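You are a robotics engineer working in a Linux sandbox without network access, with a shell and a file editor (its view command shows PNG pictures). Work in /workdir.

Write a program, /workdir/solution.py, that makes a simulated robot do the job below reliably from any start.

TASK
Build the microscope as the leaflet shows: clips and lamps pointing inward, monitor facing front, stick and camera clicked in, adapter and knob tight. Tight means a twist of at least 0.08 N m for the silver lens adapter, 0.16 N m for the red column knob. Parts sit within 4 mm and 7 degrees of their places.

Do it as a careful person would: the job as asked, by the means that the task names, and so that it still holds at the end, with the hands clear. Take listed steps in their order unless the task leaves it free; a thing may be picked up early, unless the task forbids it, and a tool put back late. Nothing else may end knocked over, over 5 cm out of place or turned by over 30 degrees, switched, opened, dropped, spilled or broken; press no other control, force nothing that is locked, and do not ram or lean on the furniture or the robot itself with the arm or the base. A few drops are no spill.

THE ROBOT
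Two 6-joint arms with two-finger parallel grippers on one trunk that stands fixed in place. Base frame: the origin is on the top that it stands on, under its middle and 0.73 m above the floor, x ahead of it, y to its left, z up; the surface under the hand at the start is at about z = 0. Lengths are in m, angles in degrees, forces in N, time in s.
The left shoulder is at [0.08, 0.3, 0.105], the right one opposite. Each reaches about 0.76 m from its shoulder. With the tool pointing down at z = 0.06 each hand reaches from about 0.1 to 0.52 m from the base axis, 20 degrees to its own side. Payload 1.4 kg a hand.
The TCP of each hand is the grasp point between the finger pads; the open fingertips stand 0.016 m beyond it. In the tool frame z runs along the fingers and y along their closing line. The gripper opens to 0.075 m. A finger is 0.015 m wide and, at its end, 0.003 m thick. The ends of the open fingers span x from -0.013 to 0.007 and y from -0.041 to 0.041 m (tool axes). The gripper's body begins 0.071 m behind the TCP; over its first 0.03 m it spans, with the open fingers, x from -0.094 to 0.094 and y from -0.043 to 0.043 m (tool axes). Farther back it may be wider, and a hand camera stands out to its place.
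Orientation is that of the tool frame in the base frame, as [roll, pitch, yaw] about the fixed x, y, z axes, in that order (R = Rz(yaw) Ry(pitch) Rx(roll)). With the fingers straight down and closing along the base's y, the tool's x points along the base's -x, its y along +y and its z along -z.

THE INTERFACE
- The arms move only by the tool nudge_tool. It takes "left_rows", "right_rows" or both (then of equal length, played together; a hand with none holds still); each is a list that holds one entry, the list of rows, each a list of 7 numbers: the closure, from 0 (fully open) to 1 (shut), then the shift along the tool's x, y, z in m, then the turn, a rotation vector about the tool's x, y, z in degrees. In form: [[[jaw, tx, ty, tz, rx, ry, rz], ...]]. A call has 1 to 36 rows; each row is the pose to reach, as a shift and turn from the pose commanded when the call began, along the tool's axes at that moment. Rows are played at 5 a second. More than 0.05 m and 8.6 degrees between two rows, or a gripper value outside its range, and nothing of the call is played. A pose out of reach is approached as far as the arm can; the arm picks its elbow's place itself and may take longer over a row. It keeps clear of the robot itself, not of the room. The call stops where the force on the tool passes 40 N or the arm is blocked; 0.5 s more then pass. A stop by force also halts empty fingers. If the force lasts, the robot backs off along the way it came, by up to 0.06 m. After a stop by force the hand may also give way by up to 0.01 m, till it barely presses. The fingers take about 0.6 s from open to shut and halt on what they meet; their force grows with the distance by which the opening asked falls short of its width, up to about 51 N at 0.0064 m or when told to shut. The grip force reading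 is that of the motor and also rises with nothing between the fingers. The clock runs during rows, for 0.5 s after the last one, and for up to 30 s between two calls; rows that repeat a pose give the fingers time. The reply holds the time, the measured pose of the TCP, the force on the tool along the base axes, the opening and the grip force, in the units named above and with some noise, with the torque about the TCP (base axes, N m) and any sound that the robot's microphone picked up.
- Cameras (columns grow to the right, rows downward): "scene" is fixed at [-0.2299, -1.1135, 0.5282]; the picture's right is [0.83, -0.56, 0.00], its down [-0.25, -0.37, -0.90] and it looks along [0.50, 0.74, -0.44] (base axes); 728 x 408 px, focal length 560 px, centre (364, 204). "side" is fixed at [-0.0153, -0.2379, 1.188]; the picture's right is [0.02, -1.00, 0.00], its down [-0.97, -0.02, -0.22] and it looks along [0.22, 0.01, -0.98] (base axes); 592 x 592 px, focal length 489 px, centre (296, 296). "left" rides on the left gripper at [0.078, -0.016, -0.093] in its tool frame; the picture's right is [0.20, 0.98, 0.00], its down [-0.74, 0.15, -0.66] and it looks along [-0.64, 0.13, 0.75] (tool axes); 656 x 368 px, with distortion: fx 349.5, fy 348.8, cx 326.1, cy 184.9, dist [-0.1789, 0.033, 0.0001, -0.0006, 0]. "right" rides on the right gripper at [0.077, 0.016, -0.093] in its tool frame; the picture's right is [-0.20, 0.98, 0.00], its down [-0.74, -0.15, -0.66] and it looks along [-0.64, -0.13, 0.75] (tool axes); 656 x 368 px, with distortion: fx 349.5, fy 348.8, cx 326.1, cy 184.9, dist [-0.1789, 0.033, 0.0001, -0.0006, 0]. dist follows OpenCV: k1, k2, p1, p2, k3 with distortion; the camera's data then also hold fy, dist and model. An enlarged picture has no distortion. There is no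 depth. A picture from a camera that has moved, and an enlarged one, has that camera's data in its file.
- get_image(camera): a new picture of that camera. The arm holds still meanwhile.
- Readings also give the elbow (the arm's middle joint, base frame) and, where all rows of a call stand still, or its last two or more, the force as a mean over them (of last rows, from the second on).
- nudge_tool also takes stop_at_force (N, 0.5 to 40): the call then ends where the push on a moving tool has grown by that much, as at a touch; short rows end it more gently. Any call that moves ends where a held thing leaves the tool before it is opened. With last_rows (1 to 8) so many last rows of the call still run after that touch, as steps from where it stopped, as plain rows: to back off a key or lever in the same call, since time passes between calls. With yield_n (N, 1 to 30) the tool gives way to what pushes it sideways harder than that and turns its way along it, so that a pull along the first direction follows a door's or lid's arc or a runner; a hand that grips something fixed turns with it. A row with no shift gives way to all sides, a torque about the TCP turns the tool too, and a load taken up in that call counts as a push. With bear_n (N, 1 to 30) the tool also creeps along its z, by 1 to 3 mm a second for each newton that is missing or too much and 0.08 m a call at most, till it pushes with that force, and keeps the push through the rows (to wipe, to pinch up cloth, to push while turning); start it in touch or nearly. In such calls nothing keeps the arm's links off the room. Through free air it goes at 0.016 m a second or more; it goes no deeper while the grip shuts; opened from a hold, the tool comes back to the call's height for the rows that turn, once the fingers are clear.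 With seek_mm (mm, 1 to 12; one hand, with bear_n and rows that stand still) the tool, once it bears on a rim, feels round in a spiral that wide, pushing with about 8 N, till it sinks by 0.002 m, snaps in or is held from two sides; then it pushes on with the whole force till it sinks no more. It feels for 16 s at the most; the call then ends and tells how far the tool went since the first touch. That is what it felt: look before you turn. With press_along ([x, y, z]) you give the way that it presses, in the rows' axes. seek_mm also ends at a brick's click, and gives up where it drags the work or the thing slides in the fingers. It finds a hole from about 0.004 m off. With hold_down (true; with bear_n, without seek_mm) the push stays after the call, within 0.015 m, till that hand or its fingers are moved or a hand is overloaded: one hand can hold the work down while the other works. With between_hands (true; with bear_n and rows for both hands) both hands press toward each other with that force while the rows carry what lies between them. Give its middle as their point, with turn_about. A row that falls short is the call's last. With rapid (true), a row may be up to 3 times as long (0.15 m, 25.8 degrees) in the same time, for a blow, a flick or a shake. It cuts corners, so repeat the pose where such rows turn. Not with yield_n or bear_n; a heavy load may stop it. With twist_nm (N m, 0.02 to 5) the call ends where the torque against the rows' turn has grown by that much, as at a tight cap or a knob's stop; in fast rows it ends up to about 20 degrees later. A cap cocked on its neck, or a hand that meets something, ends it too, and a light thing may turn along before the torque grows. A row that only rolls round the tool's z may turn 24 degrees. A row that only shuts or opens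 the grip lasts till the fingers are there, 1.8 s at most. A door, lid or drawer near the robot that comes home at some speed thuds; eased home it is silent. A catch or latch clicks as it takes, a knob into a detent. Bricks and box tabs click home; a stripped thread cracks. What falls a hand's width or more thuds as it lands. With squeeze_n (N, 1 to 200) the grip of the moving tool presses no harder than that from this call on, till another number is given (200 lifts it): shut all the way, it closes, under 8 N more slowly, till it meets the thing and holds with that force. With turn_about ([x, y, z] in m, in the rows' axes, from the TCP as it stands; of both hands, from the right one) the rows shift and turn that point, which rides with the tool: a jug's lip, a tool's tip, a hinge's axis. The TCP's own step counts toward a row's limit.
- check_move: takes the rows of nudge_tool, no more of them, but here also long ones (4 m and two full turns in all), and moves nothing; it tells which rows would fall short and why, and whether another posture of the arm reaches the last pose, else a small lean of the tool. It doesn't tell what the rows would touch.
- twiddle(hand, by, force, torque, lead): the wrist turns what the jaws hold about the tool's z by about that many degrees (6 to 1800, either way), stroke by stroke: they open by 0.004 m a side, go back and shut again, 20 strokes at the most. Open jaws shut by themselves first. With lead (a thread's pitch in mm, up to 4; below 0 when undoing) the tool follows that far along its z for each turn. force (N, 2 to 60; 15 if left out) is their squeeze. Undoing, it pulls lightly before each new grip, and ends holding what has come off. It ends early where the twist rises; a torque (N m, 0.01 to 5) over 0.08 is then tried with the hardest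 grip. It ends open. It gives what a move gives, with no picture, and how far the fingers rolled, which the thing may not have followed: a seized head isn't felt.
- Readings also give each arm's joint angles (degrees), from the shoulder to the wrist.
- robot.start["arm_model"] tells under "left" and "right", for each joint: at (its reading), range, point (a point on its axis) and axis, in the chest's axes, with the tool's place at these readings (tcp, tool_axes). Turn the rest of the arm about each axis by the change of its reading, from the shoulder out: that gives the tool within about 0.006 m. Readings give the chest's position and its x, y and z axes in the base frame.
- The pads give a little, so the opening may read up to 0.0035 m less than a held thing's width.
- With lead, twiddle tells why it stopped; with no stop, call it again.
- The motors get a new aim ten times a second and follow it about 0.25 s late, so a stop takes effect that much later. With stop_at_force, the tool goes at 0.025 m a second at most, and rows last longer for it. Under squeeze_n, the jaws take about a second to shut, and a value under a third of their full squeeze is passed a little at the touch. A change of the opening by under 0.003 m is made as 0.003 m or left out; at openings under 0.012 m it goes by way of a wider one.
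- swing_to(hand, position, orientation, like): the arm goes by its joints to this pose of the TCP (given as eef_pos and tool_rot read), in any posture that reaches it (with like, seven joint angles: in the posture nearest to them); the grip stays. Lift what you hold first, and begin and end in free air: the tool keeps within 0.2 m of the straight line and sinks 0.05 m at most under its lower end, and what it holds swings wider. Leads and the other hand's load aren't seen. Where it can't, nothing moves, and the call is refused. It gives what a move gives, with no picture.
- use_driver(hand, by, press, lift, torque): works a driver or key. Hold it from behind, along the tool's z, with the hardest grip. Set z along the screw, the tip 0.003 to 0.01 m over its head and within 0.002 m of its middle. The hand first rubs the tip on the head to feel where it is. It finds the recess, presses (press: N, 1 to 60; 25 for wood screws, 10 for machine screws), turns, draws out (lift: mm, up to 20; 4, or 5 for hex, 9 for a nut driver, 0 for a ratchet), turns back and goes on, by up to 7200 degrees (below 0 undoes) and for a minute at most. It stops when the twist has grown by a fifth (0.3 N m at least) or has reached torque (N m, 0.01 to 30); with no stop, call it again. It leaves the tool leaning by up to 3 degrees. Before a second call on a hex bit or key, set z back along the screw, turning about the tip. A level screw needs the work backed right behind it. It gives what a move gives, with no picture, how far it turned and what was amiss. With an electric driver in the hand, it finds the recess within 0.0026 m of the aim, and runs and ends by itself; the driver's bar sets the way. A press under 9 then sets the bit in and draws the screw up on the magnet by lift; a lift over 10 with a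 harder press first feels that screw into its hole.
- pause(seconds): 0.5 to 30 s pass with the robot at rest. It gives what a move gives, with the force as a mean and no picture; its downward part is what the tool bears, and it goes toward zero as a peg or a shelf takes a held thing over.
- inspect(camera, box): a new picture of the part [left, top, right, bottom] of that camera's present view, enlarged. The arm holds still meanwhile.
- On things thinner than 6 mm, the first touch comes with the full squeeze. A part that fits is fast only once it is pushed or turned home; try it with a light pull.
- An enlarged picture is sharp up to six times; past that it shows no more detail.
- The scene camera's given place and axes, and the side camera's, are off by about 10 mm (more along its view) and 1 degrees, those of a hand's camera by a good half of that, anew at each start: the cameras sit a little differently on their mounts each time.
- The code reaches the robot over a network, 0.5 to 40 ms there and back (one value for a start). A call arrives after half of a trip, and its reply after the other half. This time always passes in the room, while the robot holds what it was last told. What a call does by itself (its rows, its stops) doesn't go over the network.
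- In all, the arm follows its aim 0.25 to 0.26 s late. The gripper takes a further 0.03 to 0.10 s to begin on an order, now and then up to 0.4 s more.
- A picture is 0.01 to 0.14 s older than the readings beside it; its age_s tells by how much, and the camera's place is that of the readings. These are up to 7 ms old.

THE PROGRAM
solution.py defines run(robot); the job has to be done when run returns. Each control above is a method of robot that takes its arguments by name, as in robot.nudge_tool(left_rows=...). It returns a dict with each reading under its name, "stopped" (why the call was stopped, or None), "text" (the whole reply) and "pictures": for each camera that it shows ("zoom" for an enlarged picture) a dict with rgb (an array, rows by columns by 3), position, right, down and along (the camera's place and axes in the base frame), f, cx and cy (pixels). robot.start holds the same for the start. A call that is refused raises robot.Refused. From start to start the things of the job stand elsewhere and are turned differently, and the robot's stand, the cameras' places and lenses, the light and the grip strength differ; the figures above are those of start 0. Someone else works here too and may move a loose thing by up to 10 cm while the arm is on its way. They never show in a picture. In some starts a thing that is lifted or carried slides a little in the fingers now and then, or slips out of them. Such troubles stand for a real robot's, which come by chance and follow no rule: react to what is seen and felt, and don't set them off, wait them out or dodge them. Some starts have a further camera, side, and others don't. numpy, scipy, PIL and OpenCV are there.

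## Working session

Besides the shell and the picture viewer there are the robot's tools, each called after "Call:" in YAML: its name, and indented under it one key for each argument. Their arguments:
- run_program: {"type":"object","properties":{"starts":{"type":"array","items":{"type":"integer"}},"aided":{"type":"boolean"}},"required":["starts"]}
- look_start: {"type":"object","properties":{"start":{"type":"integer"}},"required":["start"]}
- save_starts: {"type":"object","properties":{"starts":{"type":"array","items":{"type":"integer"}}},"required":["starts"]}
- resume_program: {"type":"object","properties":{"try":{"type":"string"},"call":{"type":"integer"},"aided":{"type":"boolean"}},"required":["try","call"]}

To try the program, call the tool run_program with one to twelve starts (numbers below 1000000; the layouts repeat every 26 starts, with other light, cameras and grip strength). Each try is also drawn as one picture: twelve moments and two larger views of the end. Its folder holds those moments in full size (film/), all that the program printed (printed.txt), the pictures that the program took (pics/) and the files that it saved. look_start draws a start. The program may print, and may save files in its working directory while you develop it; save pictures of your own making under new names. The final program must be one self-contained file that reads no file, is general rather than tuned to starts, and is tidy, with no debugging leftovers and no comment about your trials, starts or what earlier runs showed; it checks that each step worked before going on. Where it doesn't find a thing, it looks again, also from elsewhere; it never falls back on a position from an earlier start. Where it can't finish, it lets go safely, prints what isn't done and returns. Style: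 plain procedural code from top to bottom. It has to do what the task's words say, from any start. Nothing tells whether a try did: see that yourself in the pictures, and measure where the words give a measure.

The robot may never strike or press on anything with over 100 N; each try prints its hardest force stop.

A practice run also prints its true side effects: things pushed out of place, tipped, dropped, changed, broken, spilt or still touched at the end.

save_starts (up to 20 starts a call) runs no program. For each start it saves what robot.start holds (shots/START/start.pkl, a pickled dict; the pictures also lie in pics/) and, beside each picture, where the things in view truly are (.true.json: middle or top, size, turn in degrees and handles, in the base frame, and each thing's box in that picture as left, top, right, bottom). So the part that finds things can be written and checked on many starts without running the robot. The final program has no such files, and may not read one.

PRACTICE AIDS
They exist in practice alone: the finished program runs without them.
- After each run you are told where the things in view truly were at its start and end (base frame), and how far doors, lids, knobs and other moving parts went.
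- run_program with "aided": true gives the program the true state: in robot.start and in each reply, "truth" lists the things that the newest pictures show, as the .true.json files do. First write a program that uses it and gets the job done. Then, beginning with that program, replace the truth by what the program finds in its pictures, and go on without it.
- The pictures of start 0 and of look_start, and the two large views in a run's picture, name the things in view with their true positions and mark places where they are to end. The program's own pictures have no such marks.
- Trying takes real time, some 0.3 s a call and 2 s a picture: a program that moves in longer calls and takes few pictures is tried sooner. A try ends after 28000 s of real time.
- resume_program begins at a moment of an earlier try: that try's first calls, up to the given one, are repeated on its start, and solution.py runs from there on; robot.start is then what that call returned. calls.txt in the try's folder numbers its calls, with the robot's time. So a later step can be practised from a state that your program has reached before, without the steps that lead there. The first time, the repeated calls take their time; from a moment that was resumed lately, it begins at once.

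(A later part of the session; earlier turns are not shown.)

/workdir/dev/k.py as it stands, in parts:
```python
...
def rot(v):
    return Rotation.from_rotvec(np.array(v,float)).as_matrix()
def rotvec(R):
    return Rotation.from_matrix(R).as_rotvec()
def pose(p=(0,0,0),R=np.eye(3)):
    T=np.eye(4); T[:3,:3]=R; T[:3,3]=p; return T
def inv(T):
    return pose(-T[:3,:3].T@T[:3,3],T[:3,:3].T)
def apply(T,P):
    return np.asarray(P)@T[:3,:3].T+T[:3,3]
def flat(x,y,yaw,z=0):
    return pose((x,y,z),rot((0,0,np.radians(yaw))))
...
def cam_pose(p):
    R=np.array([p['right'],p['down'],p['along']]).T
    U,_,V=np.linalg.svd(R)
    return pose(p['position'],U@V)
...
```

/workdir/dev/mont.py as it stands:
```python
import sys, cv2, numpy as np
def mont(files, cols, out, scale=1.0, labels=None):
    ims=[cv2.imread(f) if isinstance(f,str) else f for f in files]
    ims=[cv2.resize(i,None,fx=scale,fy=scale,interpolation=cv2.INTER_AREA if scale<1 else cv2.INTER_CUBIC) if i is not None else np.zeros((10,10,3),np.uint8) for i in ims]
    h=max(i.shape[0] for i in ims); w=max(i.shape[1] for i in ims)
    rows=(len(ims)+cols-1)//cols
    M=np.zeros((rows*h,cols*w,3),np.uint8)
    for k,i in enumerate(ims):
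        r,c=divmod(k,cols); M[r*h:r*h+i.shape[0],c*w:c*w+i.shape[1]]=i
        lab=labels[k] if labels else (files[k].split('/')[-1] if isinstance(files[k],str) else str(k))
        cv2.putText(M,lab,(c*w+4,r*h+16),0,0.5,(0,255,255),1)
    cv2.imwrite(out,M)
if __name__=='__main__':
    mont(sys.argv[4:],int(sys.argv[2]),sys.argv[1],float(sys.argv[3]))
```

View /workdir/tmp/a.png

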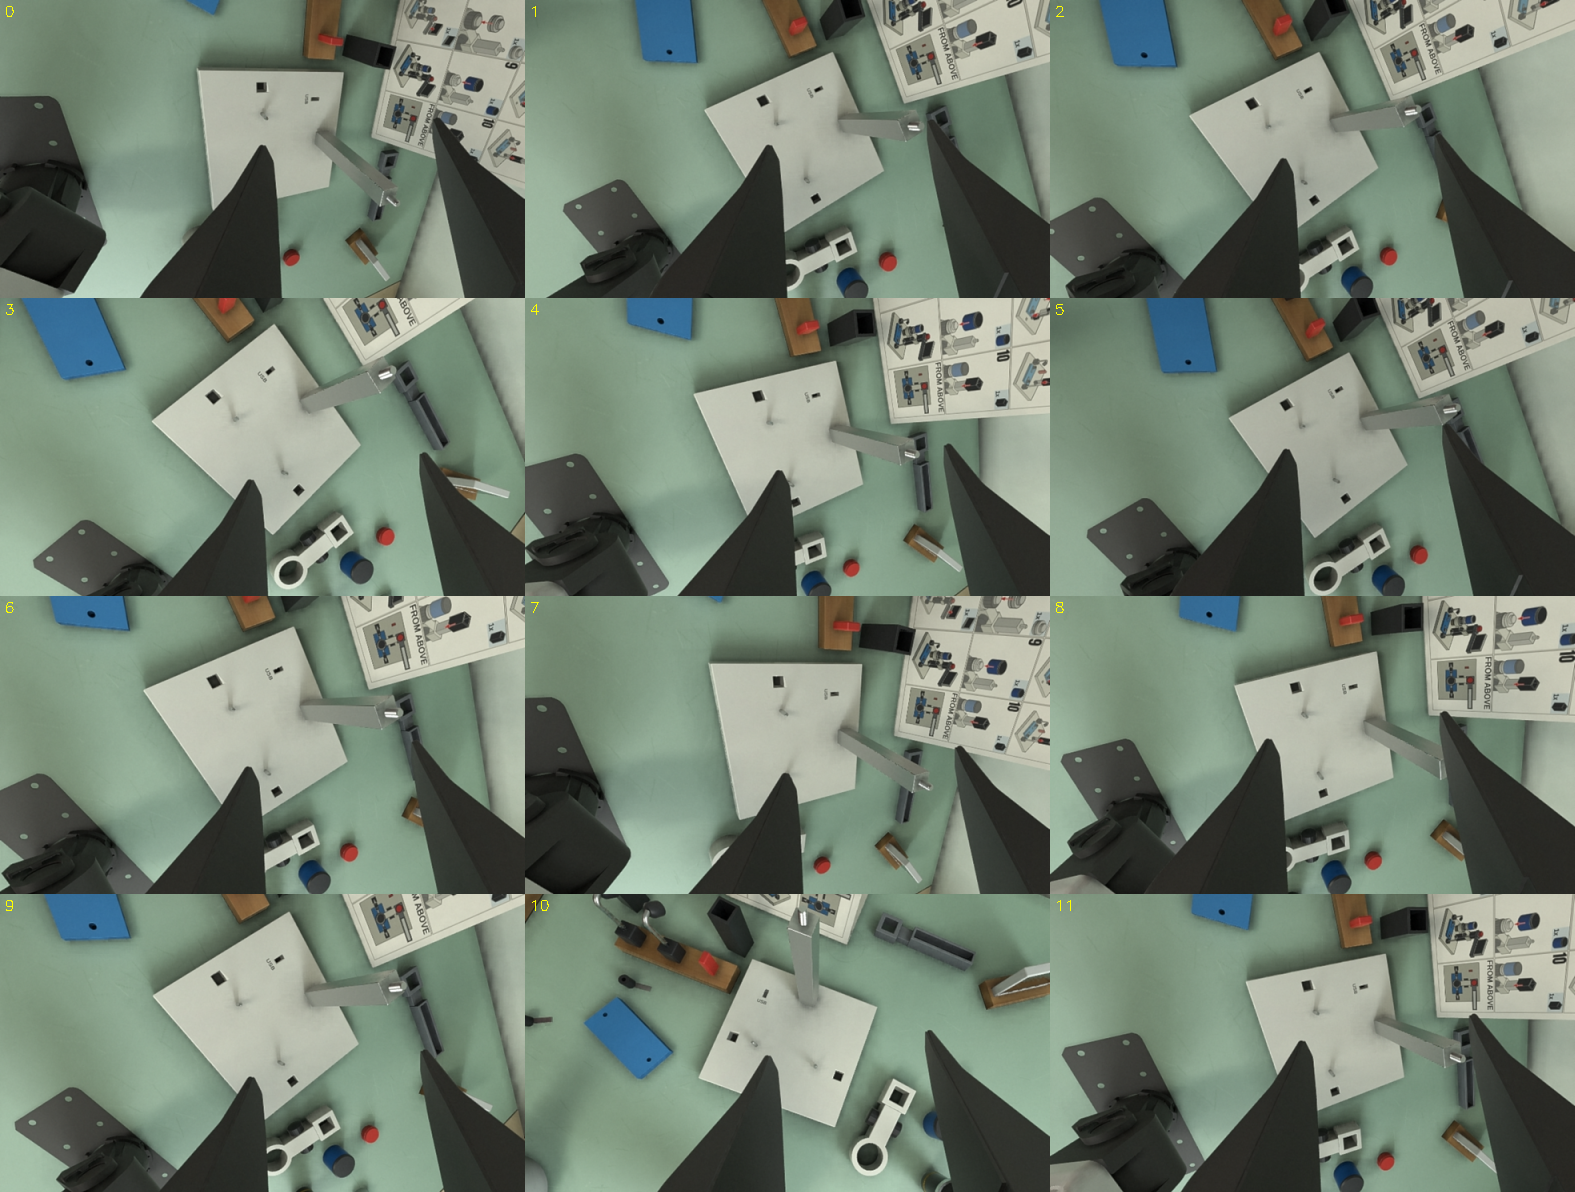

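View /workdir/tmp/b.png

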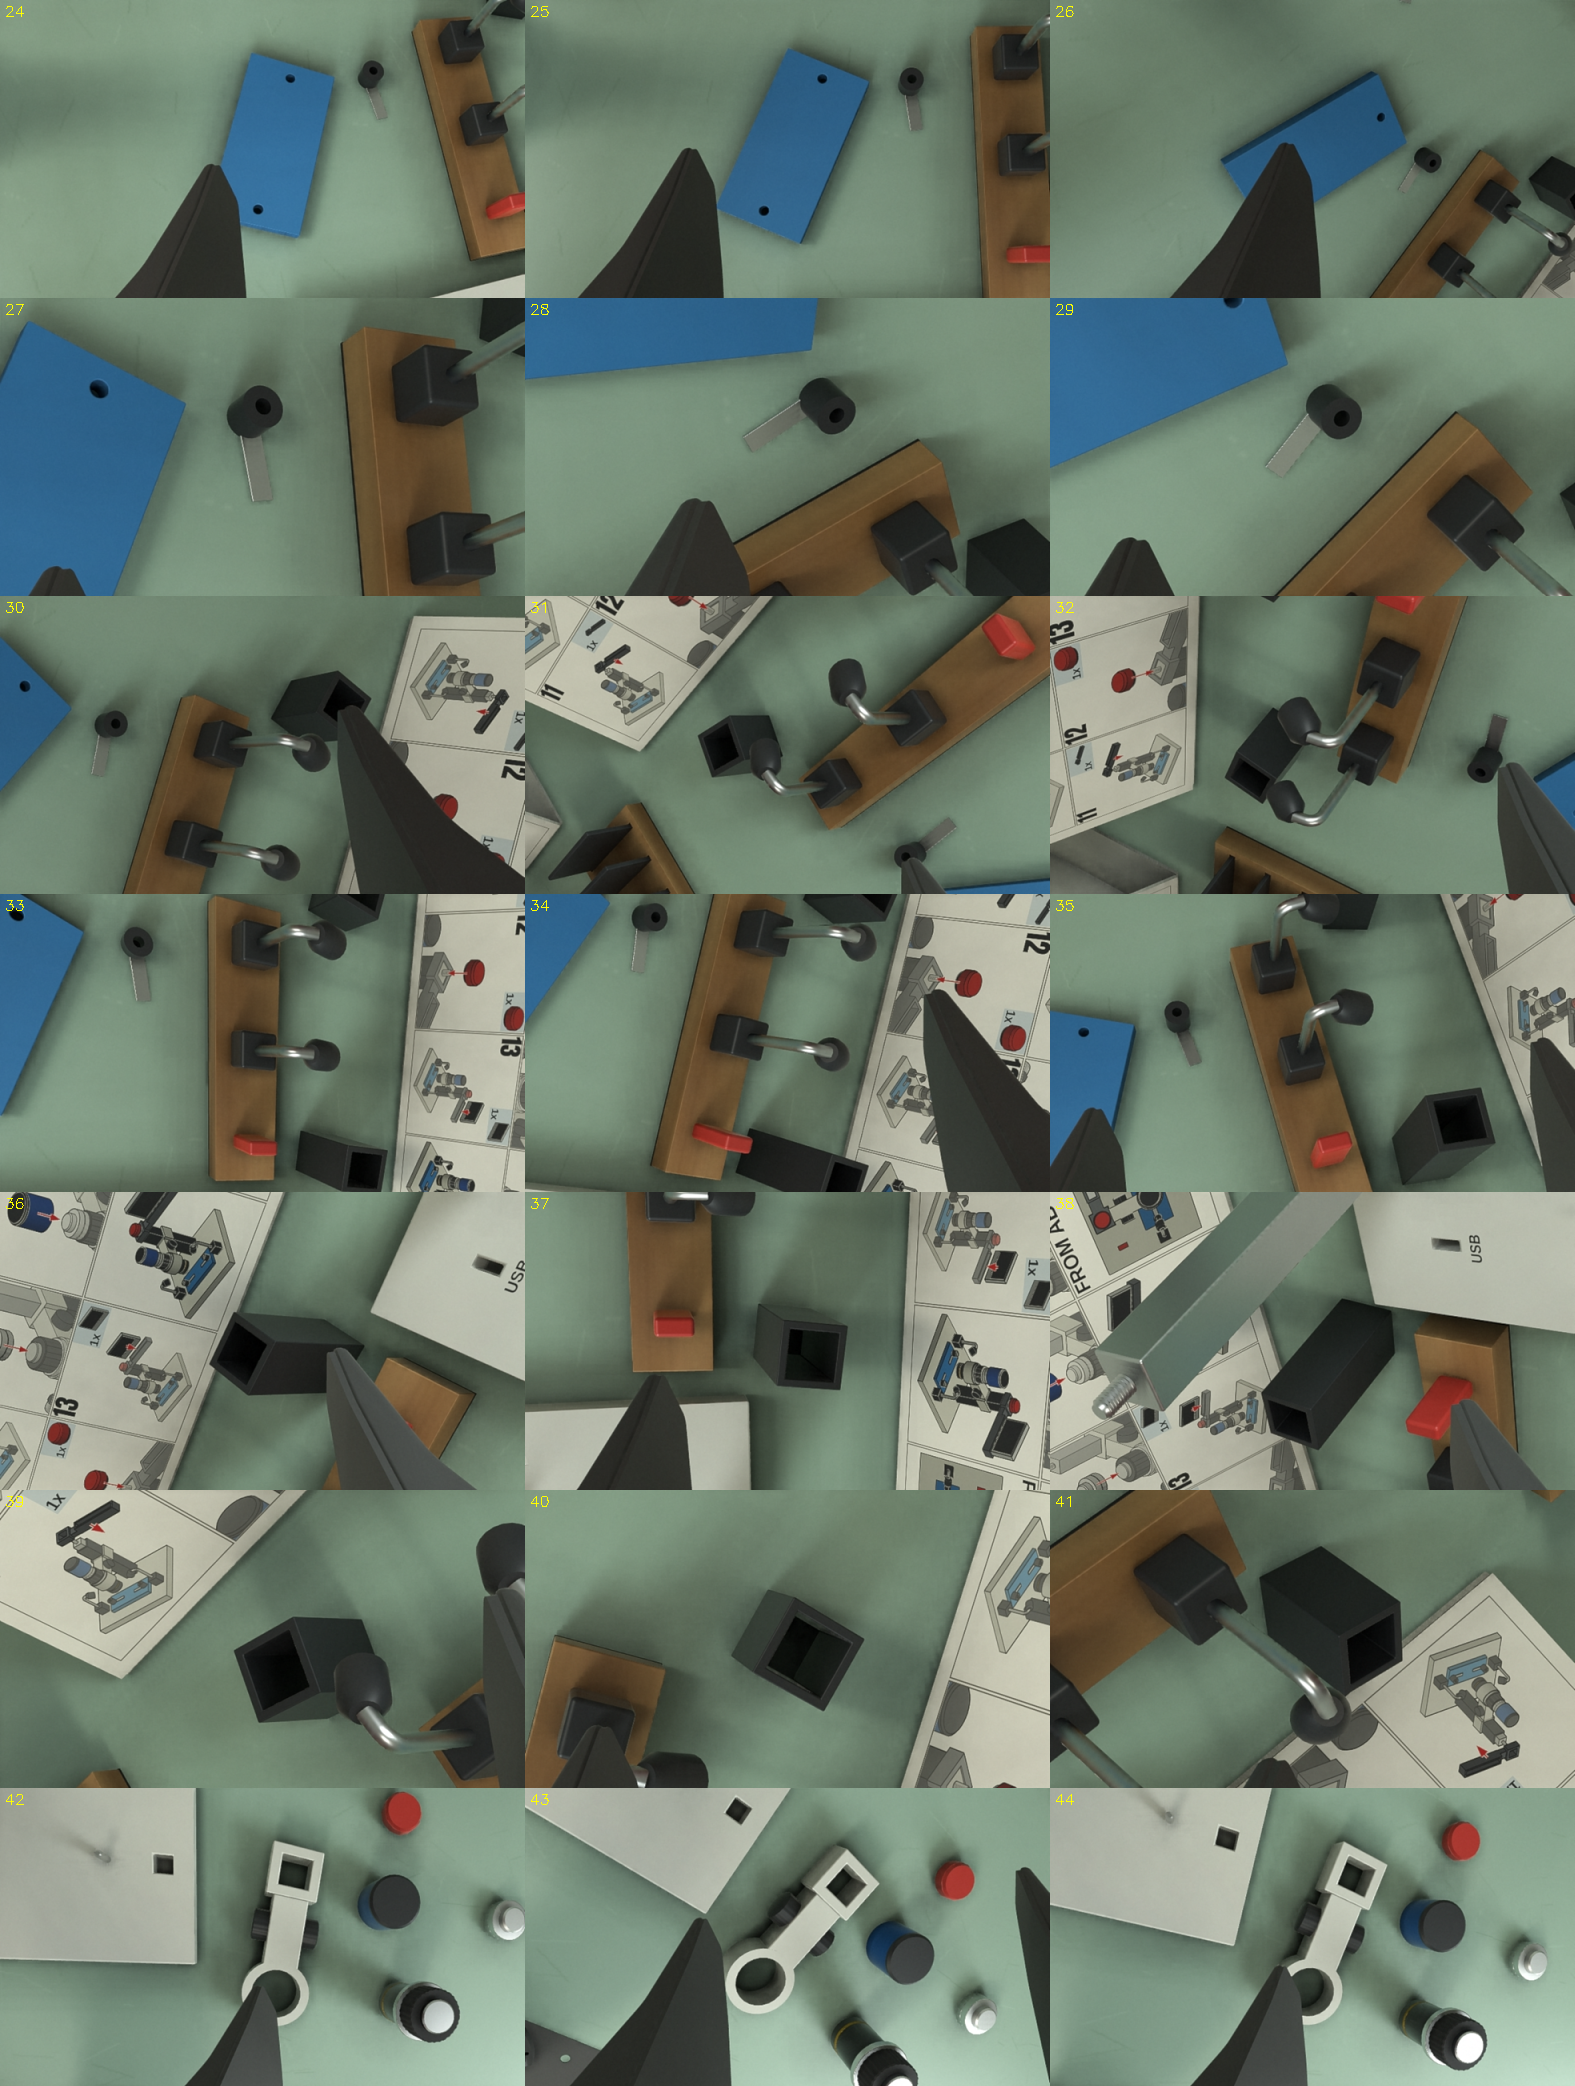

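View /workdir/tmp/c.png

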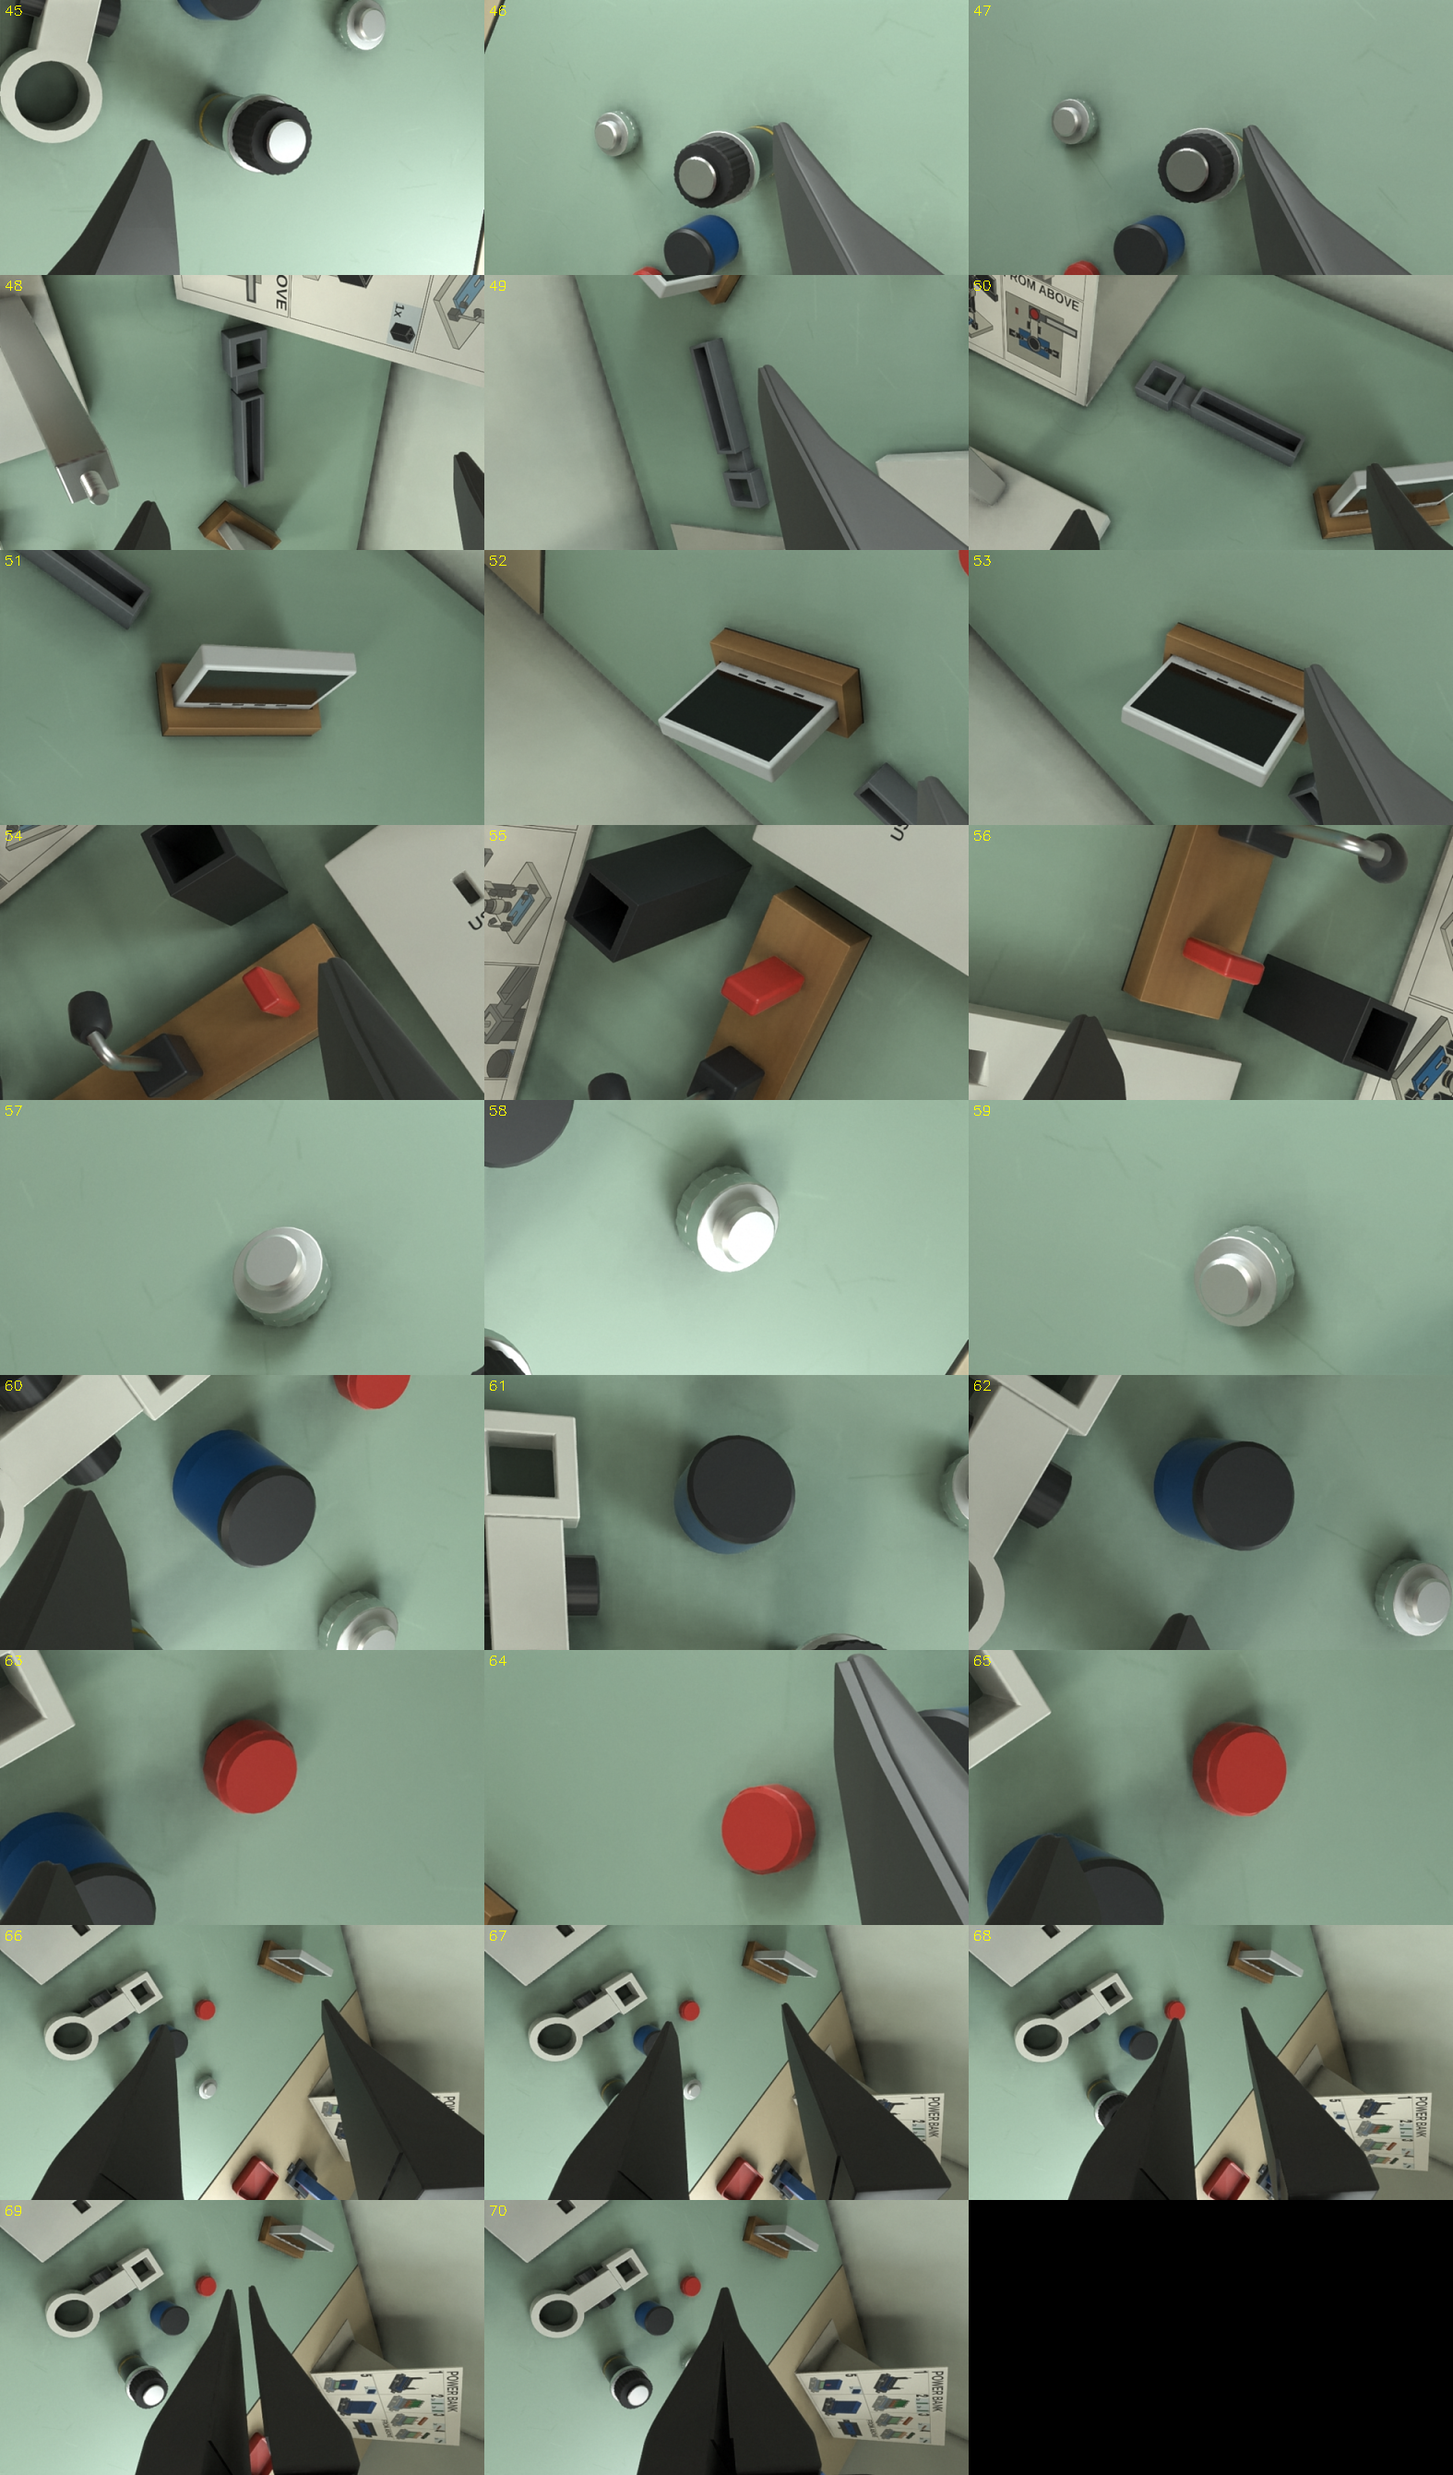

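```bash
cd /workdir
python3 - <<'EOF'
import json,numpy as np
np.set_printoptions(precision=4,suppress=True)
def bp(n,pts,z,off=(0,0)):
    j=json.load(open(f'runs/004_start5/pics/00{n}_zoom.json')); out=[]
    for (u,v) in pts:
        u=(u-off[0])/1.3;v=(v-off[1])/1.3
        d=np.array(j['right'])*(u-j['cx'])/j['f']+np.array(j['down'])*(v-j['cy'])/j['f']+np.array(j['along'])
        out.append(np.array(j['position'])+d*(z-j['position'][2])/d[2])
    return np.array(out)
c=bp(5,[(48,263),(539,104),(724,556),(217,729)],0.016); print(c); m=c.mean(0); ex=(c[0]+c[1]-c[2]-c[3]); ex/=np.linalg.norm(ex); ey=np.cross([0,0,1],ex)
L=lambda P:(P-m)@np.array([ex,ey,[0,0,1]]).T*1000
print(m,np.degrees(np.arctan2(ex[1],ex[0])),L(c))
print('socket L',L(bp(5,[(182,520),(215,509),(227,548),(194,560)],0.016)))
print('socket R',L(bp(5,[(583,391),(614,381),(628,415),(596,425)],0.016)))
print('usb',L(bp(5,[(166,320),(181,316),(192,347),(177,352)],0.016)))
print('pins',L(bp(5,[(292,507),(519,431)],0.016)),L(bp(5,[(297,494),(527,418)],0.040)))
print('col',L(bp(5,[(284,228),(304,277),(358,260)],0.016)))
for z in (0.18,0.19,0.2):print(L(bp(5,[(333,60),(394,42),(415,98),(355,117)],z)))
print('plate',bp(7,[(334,1222),(593,1248),(581,1380),(320,1354),(349,1290),(564,1312)],0.01,(0,770)))
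print('holder',bp(7,[(188,1006),(566,890),(594,971),(213,1091)],0.018,(0,770)))
print('arm',bp(6,[(951,305),(1069,286),(1098,397),(979,419),(980,320),(1053,309),(1071,379),(997,391),(1001,416),(1083,404),(1042,578),(1124,562),(1020,640),(1185,640),(1042,638),(1163,638)],0.028,(770,0)))
print('bracket',bp(8,[(804,1237),(883,1216),(908,1277),(829,1298),(822,1243),(874,1229),(890,1271),(837,1285),(933,1206),(1165,1141),(1185,1184),(950,1249),(946,1211),(1161,1151),(1172,1178),(956,1239)],0.022,(770,770)))
print('leaflet',bp(3,[(325/1.5*1.3,(1708-888)/1.5*1.3)],0.003),bp(4,[((1726-888)/1.5*1.3,(1462-888)/1.5*1.3)],0.003))
for z in (0.2,0.22,0.24,0.26): print(bp(1,[(35/1.5*1.3,558/1.5*1.3)],z),bp(2,[((1686-888)/1.5*1.3,200/1.5*1.3)],z))
EOF
```

```text
[[ 0.4011 -0.1702  0.016 ]
 [ 0.3987 -0.3693  0.016 ]
 [ 0.211  -0.3677  0.016 ]
 [ 0.2127 -0.1683  0.016 ]]
[ 0.3059 -0.2689  0.016 ] -0.5377201968991988 [[ 94.2822  99.5629   0.    ]
 [ 93.7724 -99.5629   0.    ]
 [-93.9606 -99.6733   0.    ]
 [-94.094   99.6733   0.    ]]
socket L [[-16.234   85.3125   0.    ]
 [-16.2488  72.3093   0.    ]
 [-31.6416  73.1536   0.    ]
 [-31.9696  86.244    0.    ]]
socket R [[-18.1065 -73.5922   0.    ]
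 [-18.243  -86.0182   0.    ]
 [-32.2286 -86.0934   0.    ]
 [-31.9604 -73.3478   0.    ]]
usb [[58.6087 64.8786  0.    ]
 [58.2616 58.9997  0.    ]
 [45.4629 59.1951  0.    ]
 [45.4448 65.1912  0.    ]]
pins [[-24.7801  45.0083   0.    ]
 [-24.8142 -45.2877   0.    ]] [[-25.4812  45.8097  24.    ]
 [-25.8453 -43.6407  24.    ]]
col [[ 78.4555  10.2275   0.    ]
 [ 57.7101   9.7977   0.    ]
 [ 57.4215 -11.8848   0.    ]]
[[ 79.9591   9.1036 164.    ]
 [ 79.3895 -11.9739 164.    ]
 [ 58.9368 -11.5653 164.    ]
 [ 59.1053   9.2276 164.    ]]
[[ 76.5289  11.5544 174.    ]
 [ 75.9654  -9.2944 174.    ]
 [ 55.7347  -8.8902 174.    ]
 [ 55.9014  11.677  174.    ]]
[[ 73.0987  14.0052 184.    ]
 [ 72.5414  -6.6149 184.    ]
 [ 52.5326  -6.2152 184.    ]
 [ 52.6975  14.1265 184.    ]]
plate [[ 0.2799 -0.0132  0.01  ]
 [ 0.2335 -0.1117  0.01  ]
 [ 0.1833 -0.0885  0.01  ]
 [ 0.2293  0.0097  0.01  ]
 [ 0.2506 -0.01    0.01  ]
 [ 0.2122 -0.0913  0.01  ]]
holder [[ 0.3868  0.0158  0.018 ]
 [ 0.3819 -0.1523  0.018 ]
 [ 0.3441 -0.1515  0.018 ]
 [ 0.3482  0.017   0.018 ]]
arm [[ 0.3014 -0.4224  0.028 ]
 [ 0.2949 -0.4592  0.028 ]
 [ 0.259  -0.4534  0.028 ]
 [ 0.2647 -0.4162  0.028 ]
 [ 0.2939 -0.4289  0.028 ]
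 [ 0.2897 -0.4516  0.028 ]
 [ 0.267  -0.4479  0.028 ]
 [ 0.2711 -0.4249  0.028 ]
 [ 0.2633 -0.4229  0.028 ]
 [ 0.2584 -0.4482  0.028 ]
 [ 0.212  -0.4146  0.028 ]
 [ 0.2083 -0.4401  0.028 ]
 [ 0.1964 -0.4007  0.028 ]
 [ 0.1798 -0.4478  0.028 ]
 [ 0.1948 -0.4072  0.028 ]
 [ 0.1826 -0.4417  0.028 ]]
bracket [[ 0.5525 -0.3247  0.022 ]
 [ 0.5505 -0.3605  0.022 ]
 [ 0.5201 -0.3603  0.022 ]
 [ 0.5222 -0.3247  0.022 ]
 [ 0.5473 -0.3311  0.022 ]
 [ 0.546  -0.3546  0.022 ]
 [ 0.5253 -0.354   0.022 ]
 [ 0.5267 -0.3301  0.022 ]
 [ 0.5477 -0.3827  0.022 ]
 [ 0.5429 -0.4894  0.022 ]
 [ 0.521  -0.4897  0.022 ]
 [ 0.5263 -0.3822  0.022 ]
 [ 0.5436 -0.3871  0.022 ]
 [ 0.5391 -0.4859  0.022 ]
 [ 0.5255 -0.4855  0.022 ]
 [ 0.5298 -0.3863  0.022 ]]
leaflet [[0.5003 0.1287 0.003 ]] [[ 0.4868 -0.2901  0.003 ]]
[[0.6941 0.134  0.2   ]] [[ 0.6791 -0.3148  0.2   ]]
[[0.6803 0.1303 0.22  ]] [[ 0.6656 -0.3085  0.22  ]]
[[0.6665 0.1266 0.24  ]] [[ 0.6521 -0.3023  0.24  ]]
[[0.6527 0.123  0.26  ]] [[ 0.6386 -0.296   0.26  ]]
```

```bash
cd /workdir; cat > dev/v.py <<'EOF'
import numpy as np, cv2
from scipy.spatial import ConvexHull
from k import *
MM=0.001
def hull(points):
    eq=ConvexHull(points).equations
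    return eq[np.unique(eq.round(5),axis=0,return_index=True)[1]]
def block(x0,x1,y0,y1,z0,z1,edges='tbs',at=np.eye(4)):
    c=apply(at,MM*np.array([(x,y,z) for z in (z0,z1) for x,y in ((x0,y0),(x1,y0),(x1,y1),(x0,y1))]))
    pairs={'b':[(i,(i+1)%4) for i in range(4)],'t':[(4+i,4+(i+1)%4) for i in range(4)],'s':[(i,i+4) for i in range(4)]}
    return dict(corners=c,lines=[(c[i],c[j]) for e in edges for i,j in pairs[e]],rings=[],flanks=[],holes=[])
def drum(r,z0,z1,x=0,y=0,edges='tbs',at=np.eye(4),r1=None):
    r1=r if r1 is None else r1
    T=at@pose((x*MM,y*MM,0)); a=np.arange(20)*np.pi/10
    c=apply(T,MM*np.array([(q*np.cos(t),q*np.sin(t),z) for q,z in ((r,z0),(r1,z1)) for t in a]))
    rings=[(T@pose((0,0,z*MM)),q*MM) for e,q,z in (('b',r,z0),('t',r1,z1)) if e in edges]
    return dict(corners=c,lines=[],rings=rings,flanks=[(T,r*MM,r1*MM,z0*MM,z1*MM)] if 's' in edges else [],holes=[])
def cut(solid,*holes):
    for h in holes: h['flanks']=[]
    return dict(solid,holes=list(holes))
def shape(*solids,lines=(),step=0.0020003,planes=True):
    every=[b for s in solids for b in [s]+s['holes']]
    P,D=[np.zeros((0,3))],[np.zeros((0,3))]
    for a,b in [l for s in every for l in s['lines']]+[MM*np.array(l,float) for l in lines]:
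        n=max(3,int(np.linalg.norm(b-a)/step)); t=(np.arange(n)+1)/(n+1)
        P.append(a+np.outer(t,b-a)); D.append(np.tile((b-a)/np.linalg.norm(b-a),(n,1)))
    for T,r in [l for s in every for l in s['rings']]:
        t=np.linspace(0,2*np.pi,max(16,int(2*np.pi*r/step)),endpoint=False)
        P.append(apply(T,np.c_[r*np.cos(t),r*np.sin(t),0*t])); D.append(np.c_[-np.sin(t),np.cos(t),0*t]@T[:3,:3].T)
    S=dict(P=np.vstack(P),D=np.vstack(D),flanks=[l for s in every for l in s['flanks']],step=step,solids=solids)
    if planes:
        S['bodies']=[(hull(s['corners']),[hull(h['corners']) for h in s['holes']]) for s in solids]
    return S
def edge_points(S,eye):
    P,D=[S['P']],[S['D']]
    for T,r0,r1,z0,z1 in S['flanks']:
        e=apply(inv(T),eye); d=np.hypot(e[0],e[1]); re=r0+(r1-r0)*(e[2]-z0)/(z1-z0)
        if d>abs(re):
            n=max(3,int(abs(z1-z0)/S['step'])); t=(np.arange(n)+1)/(n+1)
            for sg in (1,-1):
                w=np.arctan2(e[1],e[0])+sg*np.arccos(re/d)
                a,b=apply(T,[(r0*np.cos(w),r0*np.sin(w),z0),(r1*np.cos(w),r1*np.sin(w),z1)])
                P.append(a+np.outer(t,b-a)); D.append(np.tile((b-a)/np.linalg.norm(b-a),(n,1)))
    return np.vstack(P),np.vstack(D)
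def span(planes,eye,rays,grow):
    den=rays@planes[:,:3].T; num=grow-planes[:,3]-planes[:,:3]@eye
    t=num/np.where(np.abs(den)<1e-12,1e-12,den)
    return np.where(den<=-1e-12,t,-9).max(1),np.where(den>-1e-12,t,9).min(1)
def hidden(P,things,grow=-0.00015):
    out=np.zeros(len(P),bool)
    for S,T,*g in things:
        g=g[0] if g else grow
        eye=inv(T)[:3,3]; rays=P@T[:3,:3]
        for planes,holes in S['bodies']:
            a,b=span(planes,eye,rays,g); a=np.maximum(a,0); b=np.minimum(b,1); hit=b>a
            for h in holes if hit.any() else ():
                c,d=span(h,eye,rays,0.0002); hit&=~((c<=a)&(d>=b))
            out|=hit
    return out
def project(pic,P):
    return P[...,:2]/np.maximum(P[...,2:],1e-3)*pic['f']+[pic['cx']-0.5,pic['cy']-0.5]
def normals(P,D):
    t=D[:,:2]*P[:,2:]-P[:,:2]*D[:,2:]; L=np.linalg.norm(t,axis=1)+1e-12
    return np.c_[-t[:,1],t[:,0]]/L[:,None],L/P[:,2]
def visible(pic,S,T,others=(),border=4):
    P,D=edge_points(S,inv(T)[:3,3]); C=apply(T,P); u=project(pic,C); h,w=pic['rgb'].shape[:2]
    n,L=normals(C,D@T[:3,:3].T)
    ok=(C[:,2]>0.01)&(u>border).all(1)&(u<[w-1-border,h-1-border]).all(1)&(L>0.15)
    i=np.flatnonzero(ok); i=i[~hidden(C[i],[(S,T),*others])]
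    return i,P[i],D[i],u[i],n[i]
def smooth(pic):
    if 'soft' not in pic: pic['soft']=cv2.GaussianBlur(pic['rgb'].astype(np.float32),(0,0),0.7)
    return pic['soft']
def profiles(pic,u,n,reach):
    s=np.arange(-reach-2,reach+3); t=np.c_[n[:,1],-n[:,0]]; col=0
    for k in (-2,-1,0,1,2):
        g=(u[:,None]+s[None,:,None]*n[:,None]+k*t[:,None]).astype(np.float32)
        col=col+cv2.remap(smooth(pic),g[...,0],g[...,1],cv2.INTER_LINEAR,borderMode=cv2.BORDER_REPLICATE)/5
    grad=np.linalg.norm(col[:,2:]-col[:,:-2],axis=2)/np.sqrt(3)
    return grad,col[:,1:-1].mean(2)
def find_edges(pic,u,n,reach):
    grad,level=profiles(pic,u,n,reach)
    a,b,c=grad[:,:-2],grad[:,1:-1],grad[:,2:]
    off=np.arange(-reach,reach+1)+np.clip(0.5*(a-c)/np.minimum(a-2*b+c,-1e-6),-0.5,0.5)
    con=b/(2.0+0.05*level[:,1:-1])
    return off,np.where((b>=a)&(b>c)&(con>0.6),con*con/(con*con+4),0)
def twist(x):
    return pose(x[:3],rot(x[3:]))
def untwist(T):
    return np.r_[T[:3,3],rotvec(T[:3,:3])]
def jacobian(pic,T,P,n):
    C=apply(T,P); g=np.c_[n,-(n*C[:,:2]).sum(1)/C[:,2]]*pic['f']/C[:,2:]
    g=g@T[:3,:3]
    return np.c_[g,np.cross(P,g)]
def matches(pic,S,T,others,reach):
    i,P,D,u,n=visible(pic,S,T,others)
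    if len(i)==0: return i,P,n,u,np.zeros(0),np.zeros(0)
    off,st=find_edges(pic,u,n,reach)
    q=st*np.exp(-0.5*(off/(0.5*reach))**2); j=q.argmax(1); k=np.arange(len(j))
    return i,P,n,u,off[k,j],st[k,j]
def refine(pic,S,T,prior,others=(),reaches=(10,7,5,3,3,2),T0=None):
    T0=T if T0 is None else T0
    for reach in reaches:
        i,P,n,u,off,st=matches(pic,S,T,others,reach)
        if len(i)<8: return T,0,np.zeros((6,6))
        goal=((u*n).sum(1)+off)
        for k in range(4):
            e=goal-(project(pic,apply(T,P))*n).sum(1); J=jacobian(pic,T,P,n)
            w=st/(1+(e/(0.25*reach if k else 0.5*reach))**2)**2/(0.5*reach)**2
            H=J.T@(J*w[:,None])
            T=T@twist(np.linalg.solve(H+prior,J.T@(w*e)-prior@untwist(inv(T0)@T)))
    return T,np.mean(st*np.exp(-0.5*(e/0.8)**2)),H
def gradient_maps(pic,blur):
    key=('grad',blur)
    if key not in pic:
        img=cv2.GaussianBlur(pic['rgb'].astype(np.float32),(0,0),blur)
        gx=cv2.Sobel(img,-1,1,0,scale=0.25); gy=cv2.Sobel(img,-1,0,1,scale=0.25); lev=2+0.05*img.mean(2)
        xx,xy,yy=(gx*gx).mean(2),(gx*gy).mean(2),(gy*gy).mean(2); tot=(xx+yy)*blur**2/lev**2; maps=[]
        for a in np.arange(12)*np.pi/12:
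            c,s=np.cos(a),np.sin(a); frac=(xx*c*c+2*xy*c*s+yy*s*s)/(xx+yy+1e-6)
            maps.append(frac**4*tot/(tot+4))
        pic[key]=np.array(maps,np.float32)
    return pic[key]
def shift_search(pic,S,T,others,px,blur=1.5,count=3,every=1):
    i,P,D,u,n=visible(pic,S,T,others); M=gradient_maps(pic,blur)
    M=np.pad(M,((0,0),(px,px),(px,px))); b=np.round(np.arctan2(n[:,1],n[:,0])/np.pi*12).astype(int)%12
    acc=np.zeros((2*px+1,2*px+1),np.float32); U=u.round().astype(int)
    for k,(x,y) in list(zip(b,U))[::every]: acc+=M[k,y:y+2*px+1,x:x+2*px+1]
    out=[]; mid=apply(T,P).mean(0) if len(P) else T[:3,3]
    for _ in range(count):
        y,x=np.unravel_index(acc.argmax(),acc.shape); acc[max(0,y-6):y+7,max(0,x-6):x+7]=0
        out.append(((x-px)/pic['f'],(y-px)/pic['f'],mid))
    return out
def draw(pic,things,scale=2,others=(),colour=(0,255,255)):
    im=cv2.resize(pic['rgb'][...,::-1],None,fx=scale,fy=scale,interpolation=cv2.INTER_CUBIC)
    for k,(S,T) in enumerate(things):
        i,P,D,u,n=visible(pic,S,T,[t for j,t in enumerate(things) if j!=k]+list(others))
        for x,y in (u+0.5)*scale-0.5: cv2.circle(im,(int(x*8),int(y*8)),8,colour,-1,cv2.LINE_AA,3)
    return im
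EOF
cat > dev/models0.py <<'EOF'
from v import *
RX=pose(R=rot((-np.pi/2,0,0)))   # local z -> +y
def base(p,**k):
    g=lambda n,v:p.setdefault(n,v)
    t=g('t',18); c=g('cx',68.5); cw=g('cw',11); ax=g('ax',-25); py=g('py',45); sy=g('sy',80); s=g('s',6.5); ux,uy=g('ux',52),g('uy',62); ua,ub=g('ua',6.5),g('ub',3); top=g('top',182)
    L,W=g('L',94),100
    holes=[block(ax-s,ax+s,y-s,y+s,t-12,t,'ts') for y in (sy,-sy)]+[block(ux-ua,ux+ua,uy-ub,uy+ub,t-10,t,'t')]
    return shape(cut(block(-L,L,-W,W,0,t),*holes),block(c-cw,c+cw,-cw,cw,t,top,'ts'),drum(g('sr',4),top,g('st',194),c,0,'ts'),*[drum(g('pr',2.5),t,g('pt',38),ax,y,'ts') for y in (py,-py)],**k)
def plate(p,**k):
    g=lambda n,v:p.setdefault(n,v)
    return shape(cut(block(-g('a',55),p['a'],-g('b',28),p['b'],0,g('t',10)),*[drum(g('r',3),0,p['t'],x,0,'t') for x in (g('h',45),-p['h'])]),**k)
def clip(p,**k):
    g=lambda n,v:p.setdefault(n,v)
    return shape(cut(drum(g('R',7.5),0,g('h',14)),drum(g('r',3),0,p['h'],edges='t')),block(6,g('L',30.5),-g('w',4),p['w'],0,g('t',1.5),'t'),**k)
def sleeve(h):
    def f(p,**k):
        g=lambda n,v:p.setdefault(n,v)
        a,b=g('a',15),g('b',11.5); H=g('h',h)
        return shape(cut(block(-a,a,-a,a,0,H),block(-b,b,-b,b,0,H,'t')),**k)
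    return f
def arm(p,**k):
    g=lambda n,v:p.setdefault(n,v)
    a,b,d,w,h=g('a',18.5),g('b',11.7),g('d',93.5),g('w',13),g('h',28); bt=g('bt',26); kx=g('kx',-43)
    return shape(cut(block(-a,a,-a,a,0,h),block(-b,b,-b,b,0,h,'t')),block(-d+20,-a,-w,w,g('bb',2),bt,''),cut(drum(g('R',25),0,h,-d,0),drum(g('r',18),0,h,-d,0,'t')),
        *[drum(g('kr',11),s*w,s*g('ky',24),kx,-g('kz',14),'ts',RX) for s in (1,-1)],lines=[[(-d+22,s*w,z),(-a,s*w,z)] for s in (1,-1) for z in (bt,p['bb'])],**k)
def bracket(p,**k):
    g=lambda n,v:p.setdefault(n,v)
    a,b,h=g('a',18),g('b',11.8),g('h',16); x0,x1,w,H=g('x0',40),g('x1',147),g('w',11),g('H',22); s0,s1,sw=g('s0',44),g('s1',143),g('sw',7)
    return shape(cut(block(-a,a,-a,a,0,h),block(-b,b,-b,b,0,h,'t')),block(a,x0,-g('nw',11),p['nw'],0,g('nh',14),''),cut(block(x0,x1,-w,w,0,H),block(s0,s1,-sw,sw,5,H,'t')),
        lines=[[(a,s*p['nw'],z),(x0,s*p['nw'],z)] for s in (1,-1) for z in (0,p['nh'])],**k)
EOF
cat > dev/t1.py <<'EOF'
import pickle,time,sys
from models0 import *
from mont import mont
log,th=pickle.load(open('/workdir/runs/006_start5/log.pkl','rb'))
B=base({},step=0.004); W=flat(0.3059,-0.2689,-0.5)
prior=np.diag(1/np.array([.03,.03,.03,.1,.1,.1])**2)
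ims=[];out=[]
for l in log[:24]:
    pic=l['pic']; t=time.time(); T0=inv(cam_pose(pic))@W; best=None
    for roll in (-0.06,-0.03,0,0.03,0.06):
      for dz in (-0.01,0,0.01):
        T1=pose((0,0,dz),rot((0,0,roll)))@T0
        for dx,dy,mid in shift_search(pic,B,T1,(),60,2.5,1):
            T=pose(R=rot((-dy,dx,0)))@T1
            T,sc,H=refine(pic,B,T,prior,reaches=(12,8,5,3))
            if best is None or sc>best[1]: best=(T,sc)
    T,sc,H=refine(pic,B,best[0],prior); out.append(T)
    E=untwist(inv(cam_pose(pic))@W@inv(T))
    print(round(time.time()-t,2),round(sc,2),E[:3]*1000,np.degrees(E[3:]))
    ims.append(draw(pic,[(B,T)],1))
pickle.dump(out,open('/workdir/tmp/baseT.pkl','wb'))
mont(ims[:6],2,'/workdir/tmp/a.png',1.3)
EOF
cd dev; time python3 t1.py
```

```text
0.46 0.5 [-12.6151 -13.8095   3.8737] [-2.1336  0.8894  0.1698]
0.35 0.58 [-19.9127  -3.7444   8.5376] [-1.4936  1.445  -0.2552]
0.38 0.59 [-15.6026  -3.0517   7.4292] [-1.5495  0.7762 -0.2533]
0.39 0.6 [-11.7127  -0.1836   7.0751] [-1.356   0.8281  0.1867]
0.39 0.63 [-19.7555  -7.4135   7.913 ] [-1.9407  1.4087  0.1401]
0.38 0.59 [-14.3887  -3.6973   7.9801] [-1.5318  0.8678 -0.378 ]
0.38 0.57 [-19.0776  -3.8344   8.058 ] [-1.7184  1.3834  0.4093]
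0.39 0.48 [-13.377  -11.133    3.5813] [-2.097   0.7922  0.0738]
0.38 0.49 [-15.9141 -10.6561   7.677 ] [-1.8092  1.2854  0.0906]
0.36 0.58 [-14.7456  -1.6974   6.88  ] [-1.282   0.9691  0.1035]
0.36 0.58 [-7.6988  8.8593 10.9326] [-0.5969  0.2834 -0.5638]
0.4 0.57 [-19.998  -10.5916   9.0634] [-2.2471  1.553   0.1405]
0.35 0.57 [-15.8482   3.4559  10.6904] [-0.8149  1.05   -0.3596]
0.36 0.59 [-12.5074  -0.2598   5.1475] [-1.3184  1.0821  0.0718]
0.4 0.48 [-12.5092  -8.3704   2.5323] [-1.6916  0.999   0.3802]
0.35 0.59 [-9.517   0.3571  9.2177] [-1.5294  0.0657 -0.8674]
0.37 0.58 [-22.9079  -3.3553   8.2924] [-1.2701  2.441   0.3739]
0.37 0.57 [-9.4814  6.8643  9.6781] [-0.8668  0.178  -0.8023]
0.38 0.55 [-9.8823  0.7215  8.4633] [-1.4562  0.2496 -0.3051]
0.39 0.6 [-12.2862  -1.8639   8.7835] [-1.6155  0.4566 -0.32  ]
0.42 0.58 [-14.565   -9.4668   6.5085] [-1.9925  0.9436  0.1665]
0.43 0.48 [ -7.845  -15.7382   4.1124] [-2.3344  0.2795 -0.0896]
0.42 0.56 [-14.5119  -5.3292   7.8648] [-1.8758  0.3668 -0.8015]
0.39 0.59 [-19.0868  -2.5764   9.3008] [-1.5589  1.4048  0.0755]
real	0m9.965s
user	0m9.528s
sys	0m0.532s
```

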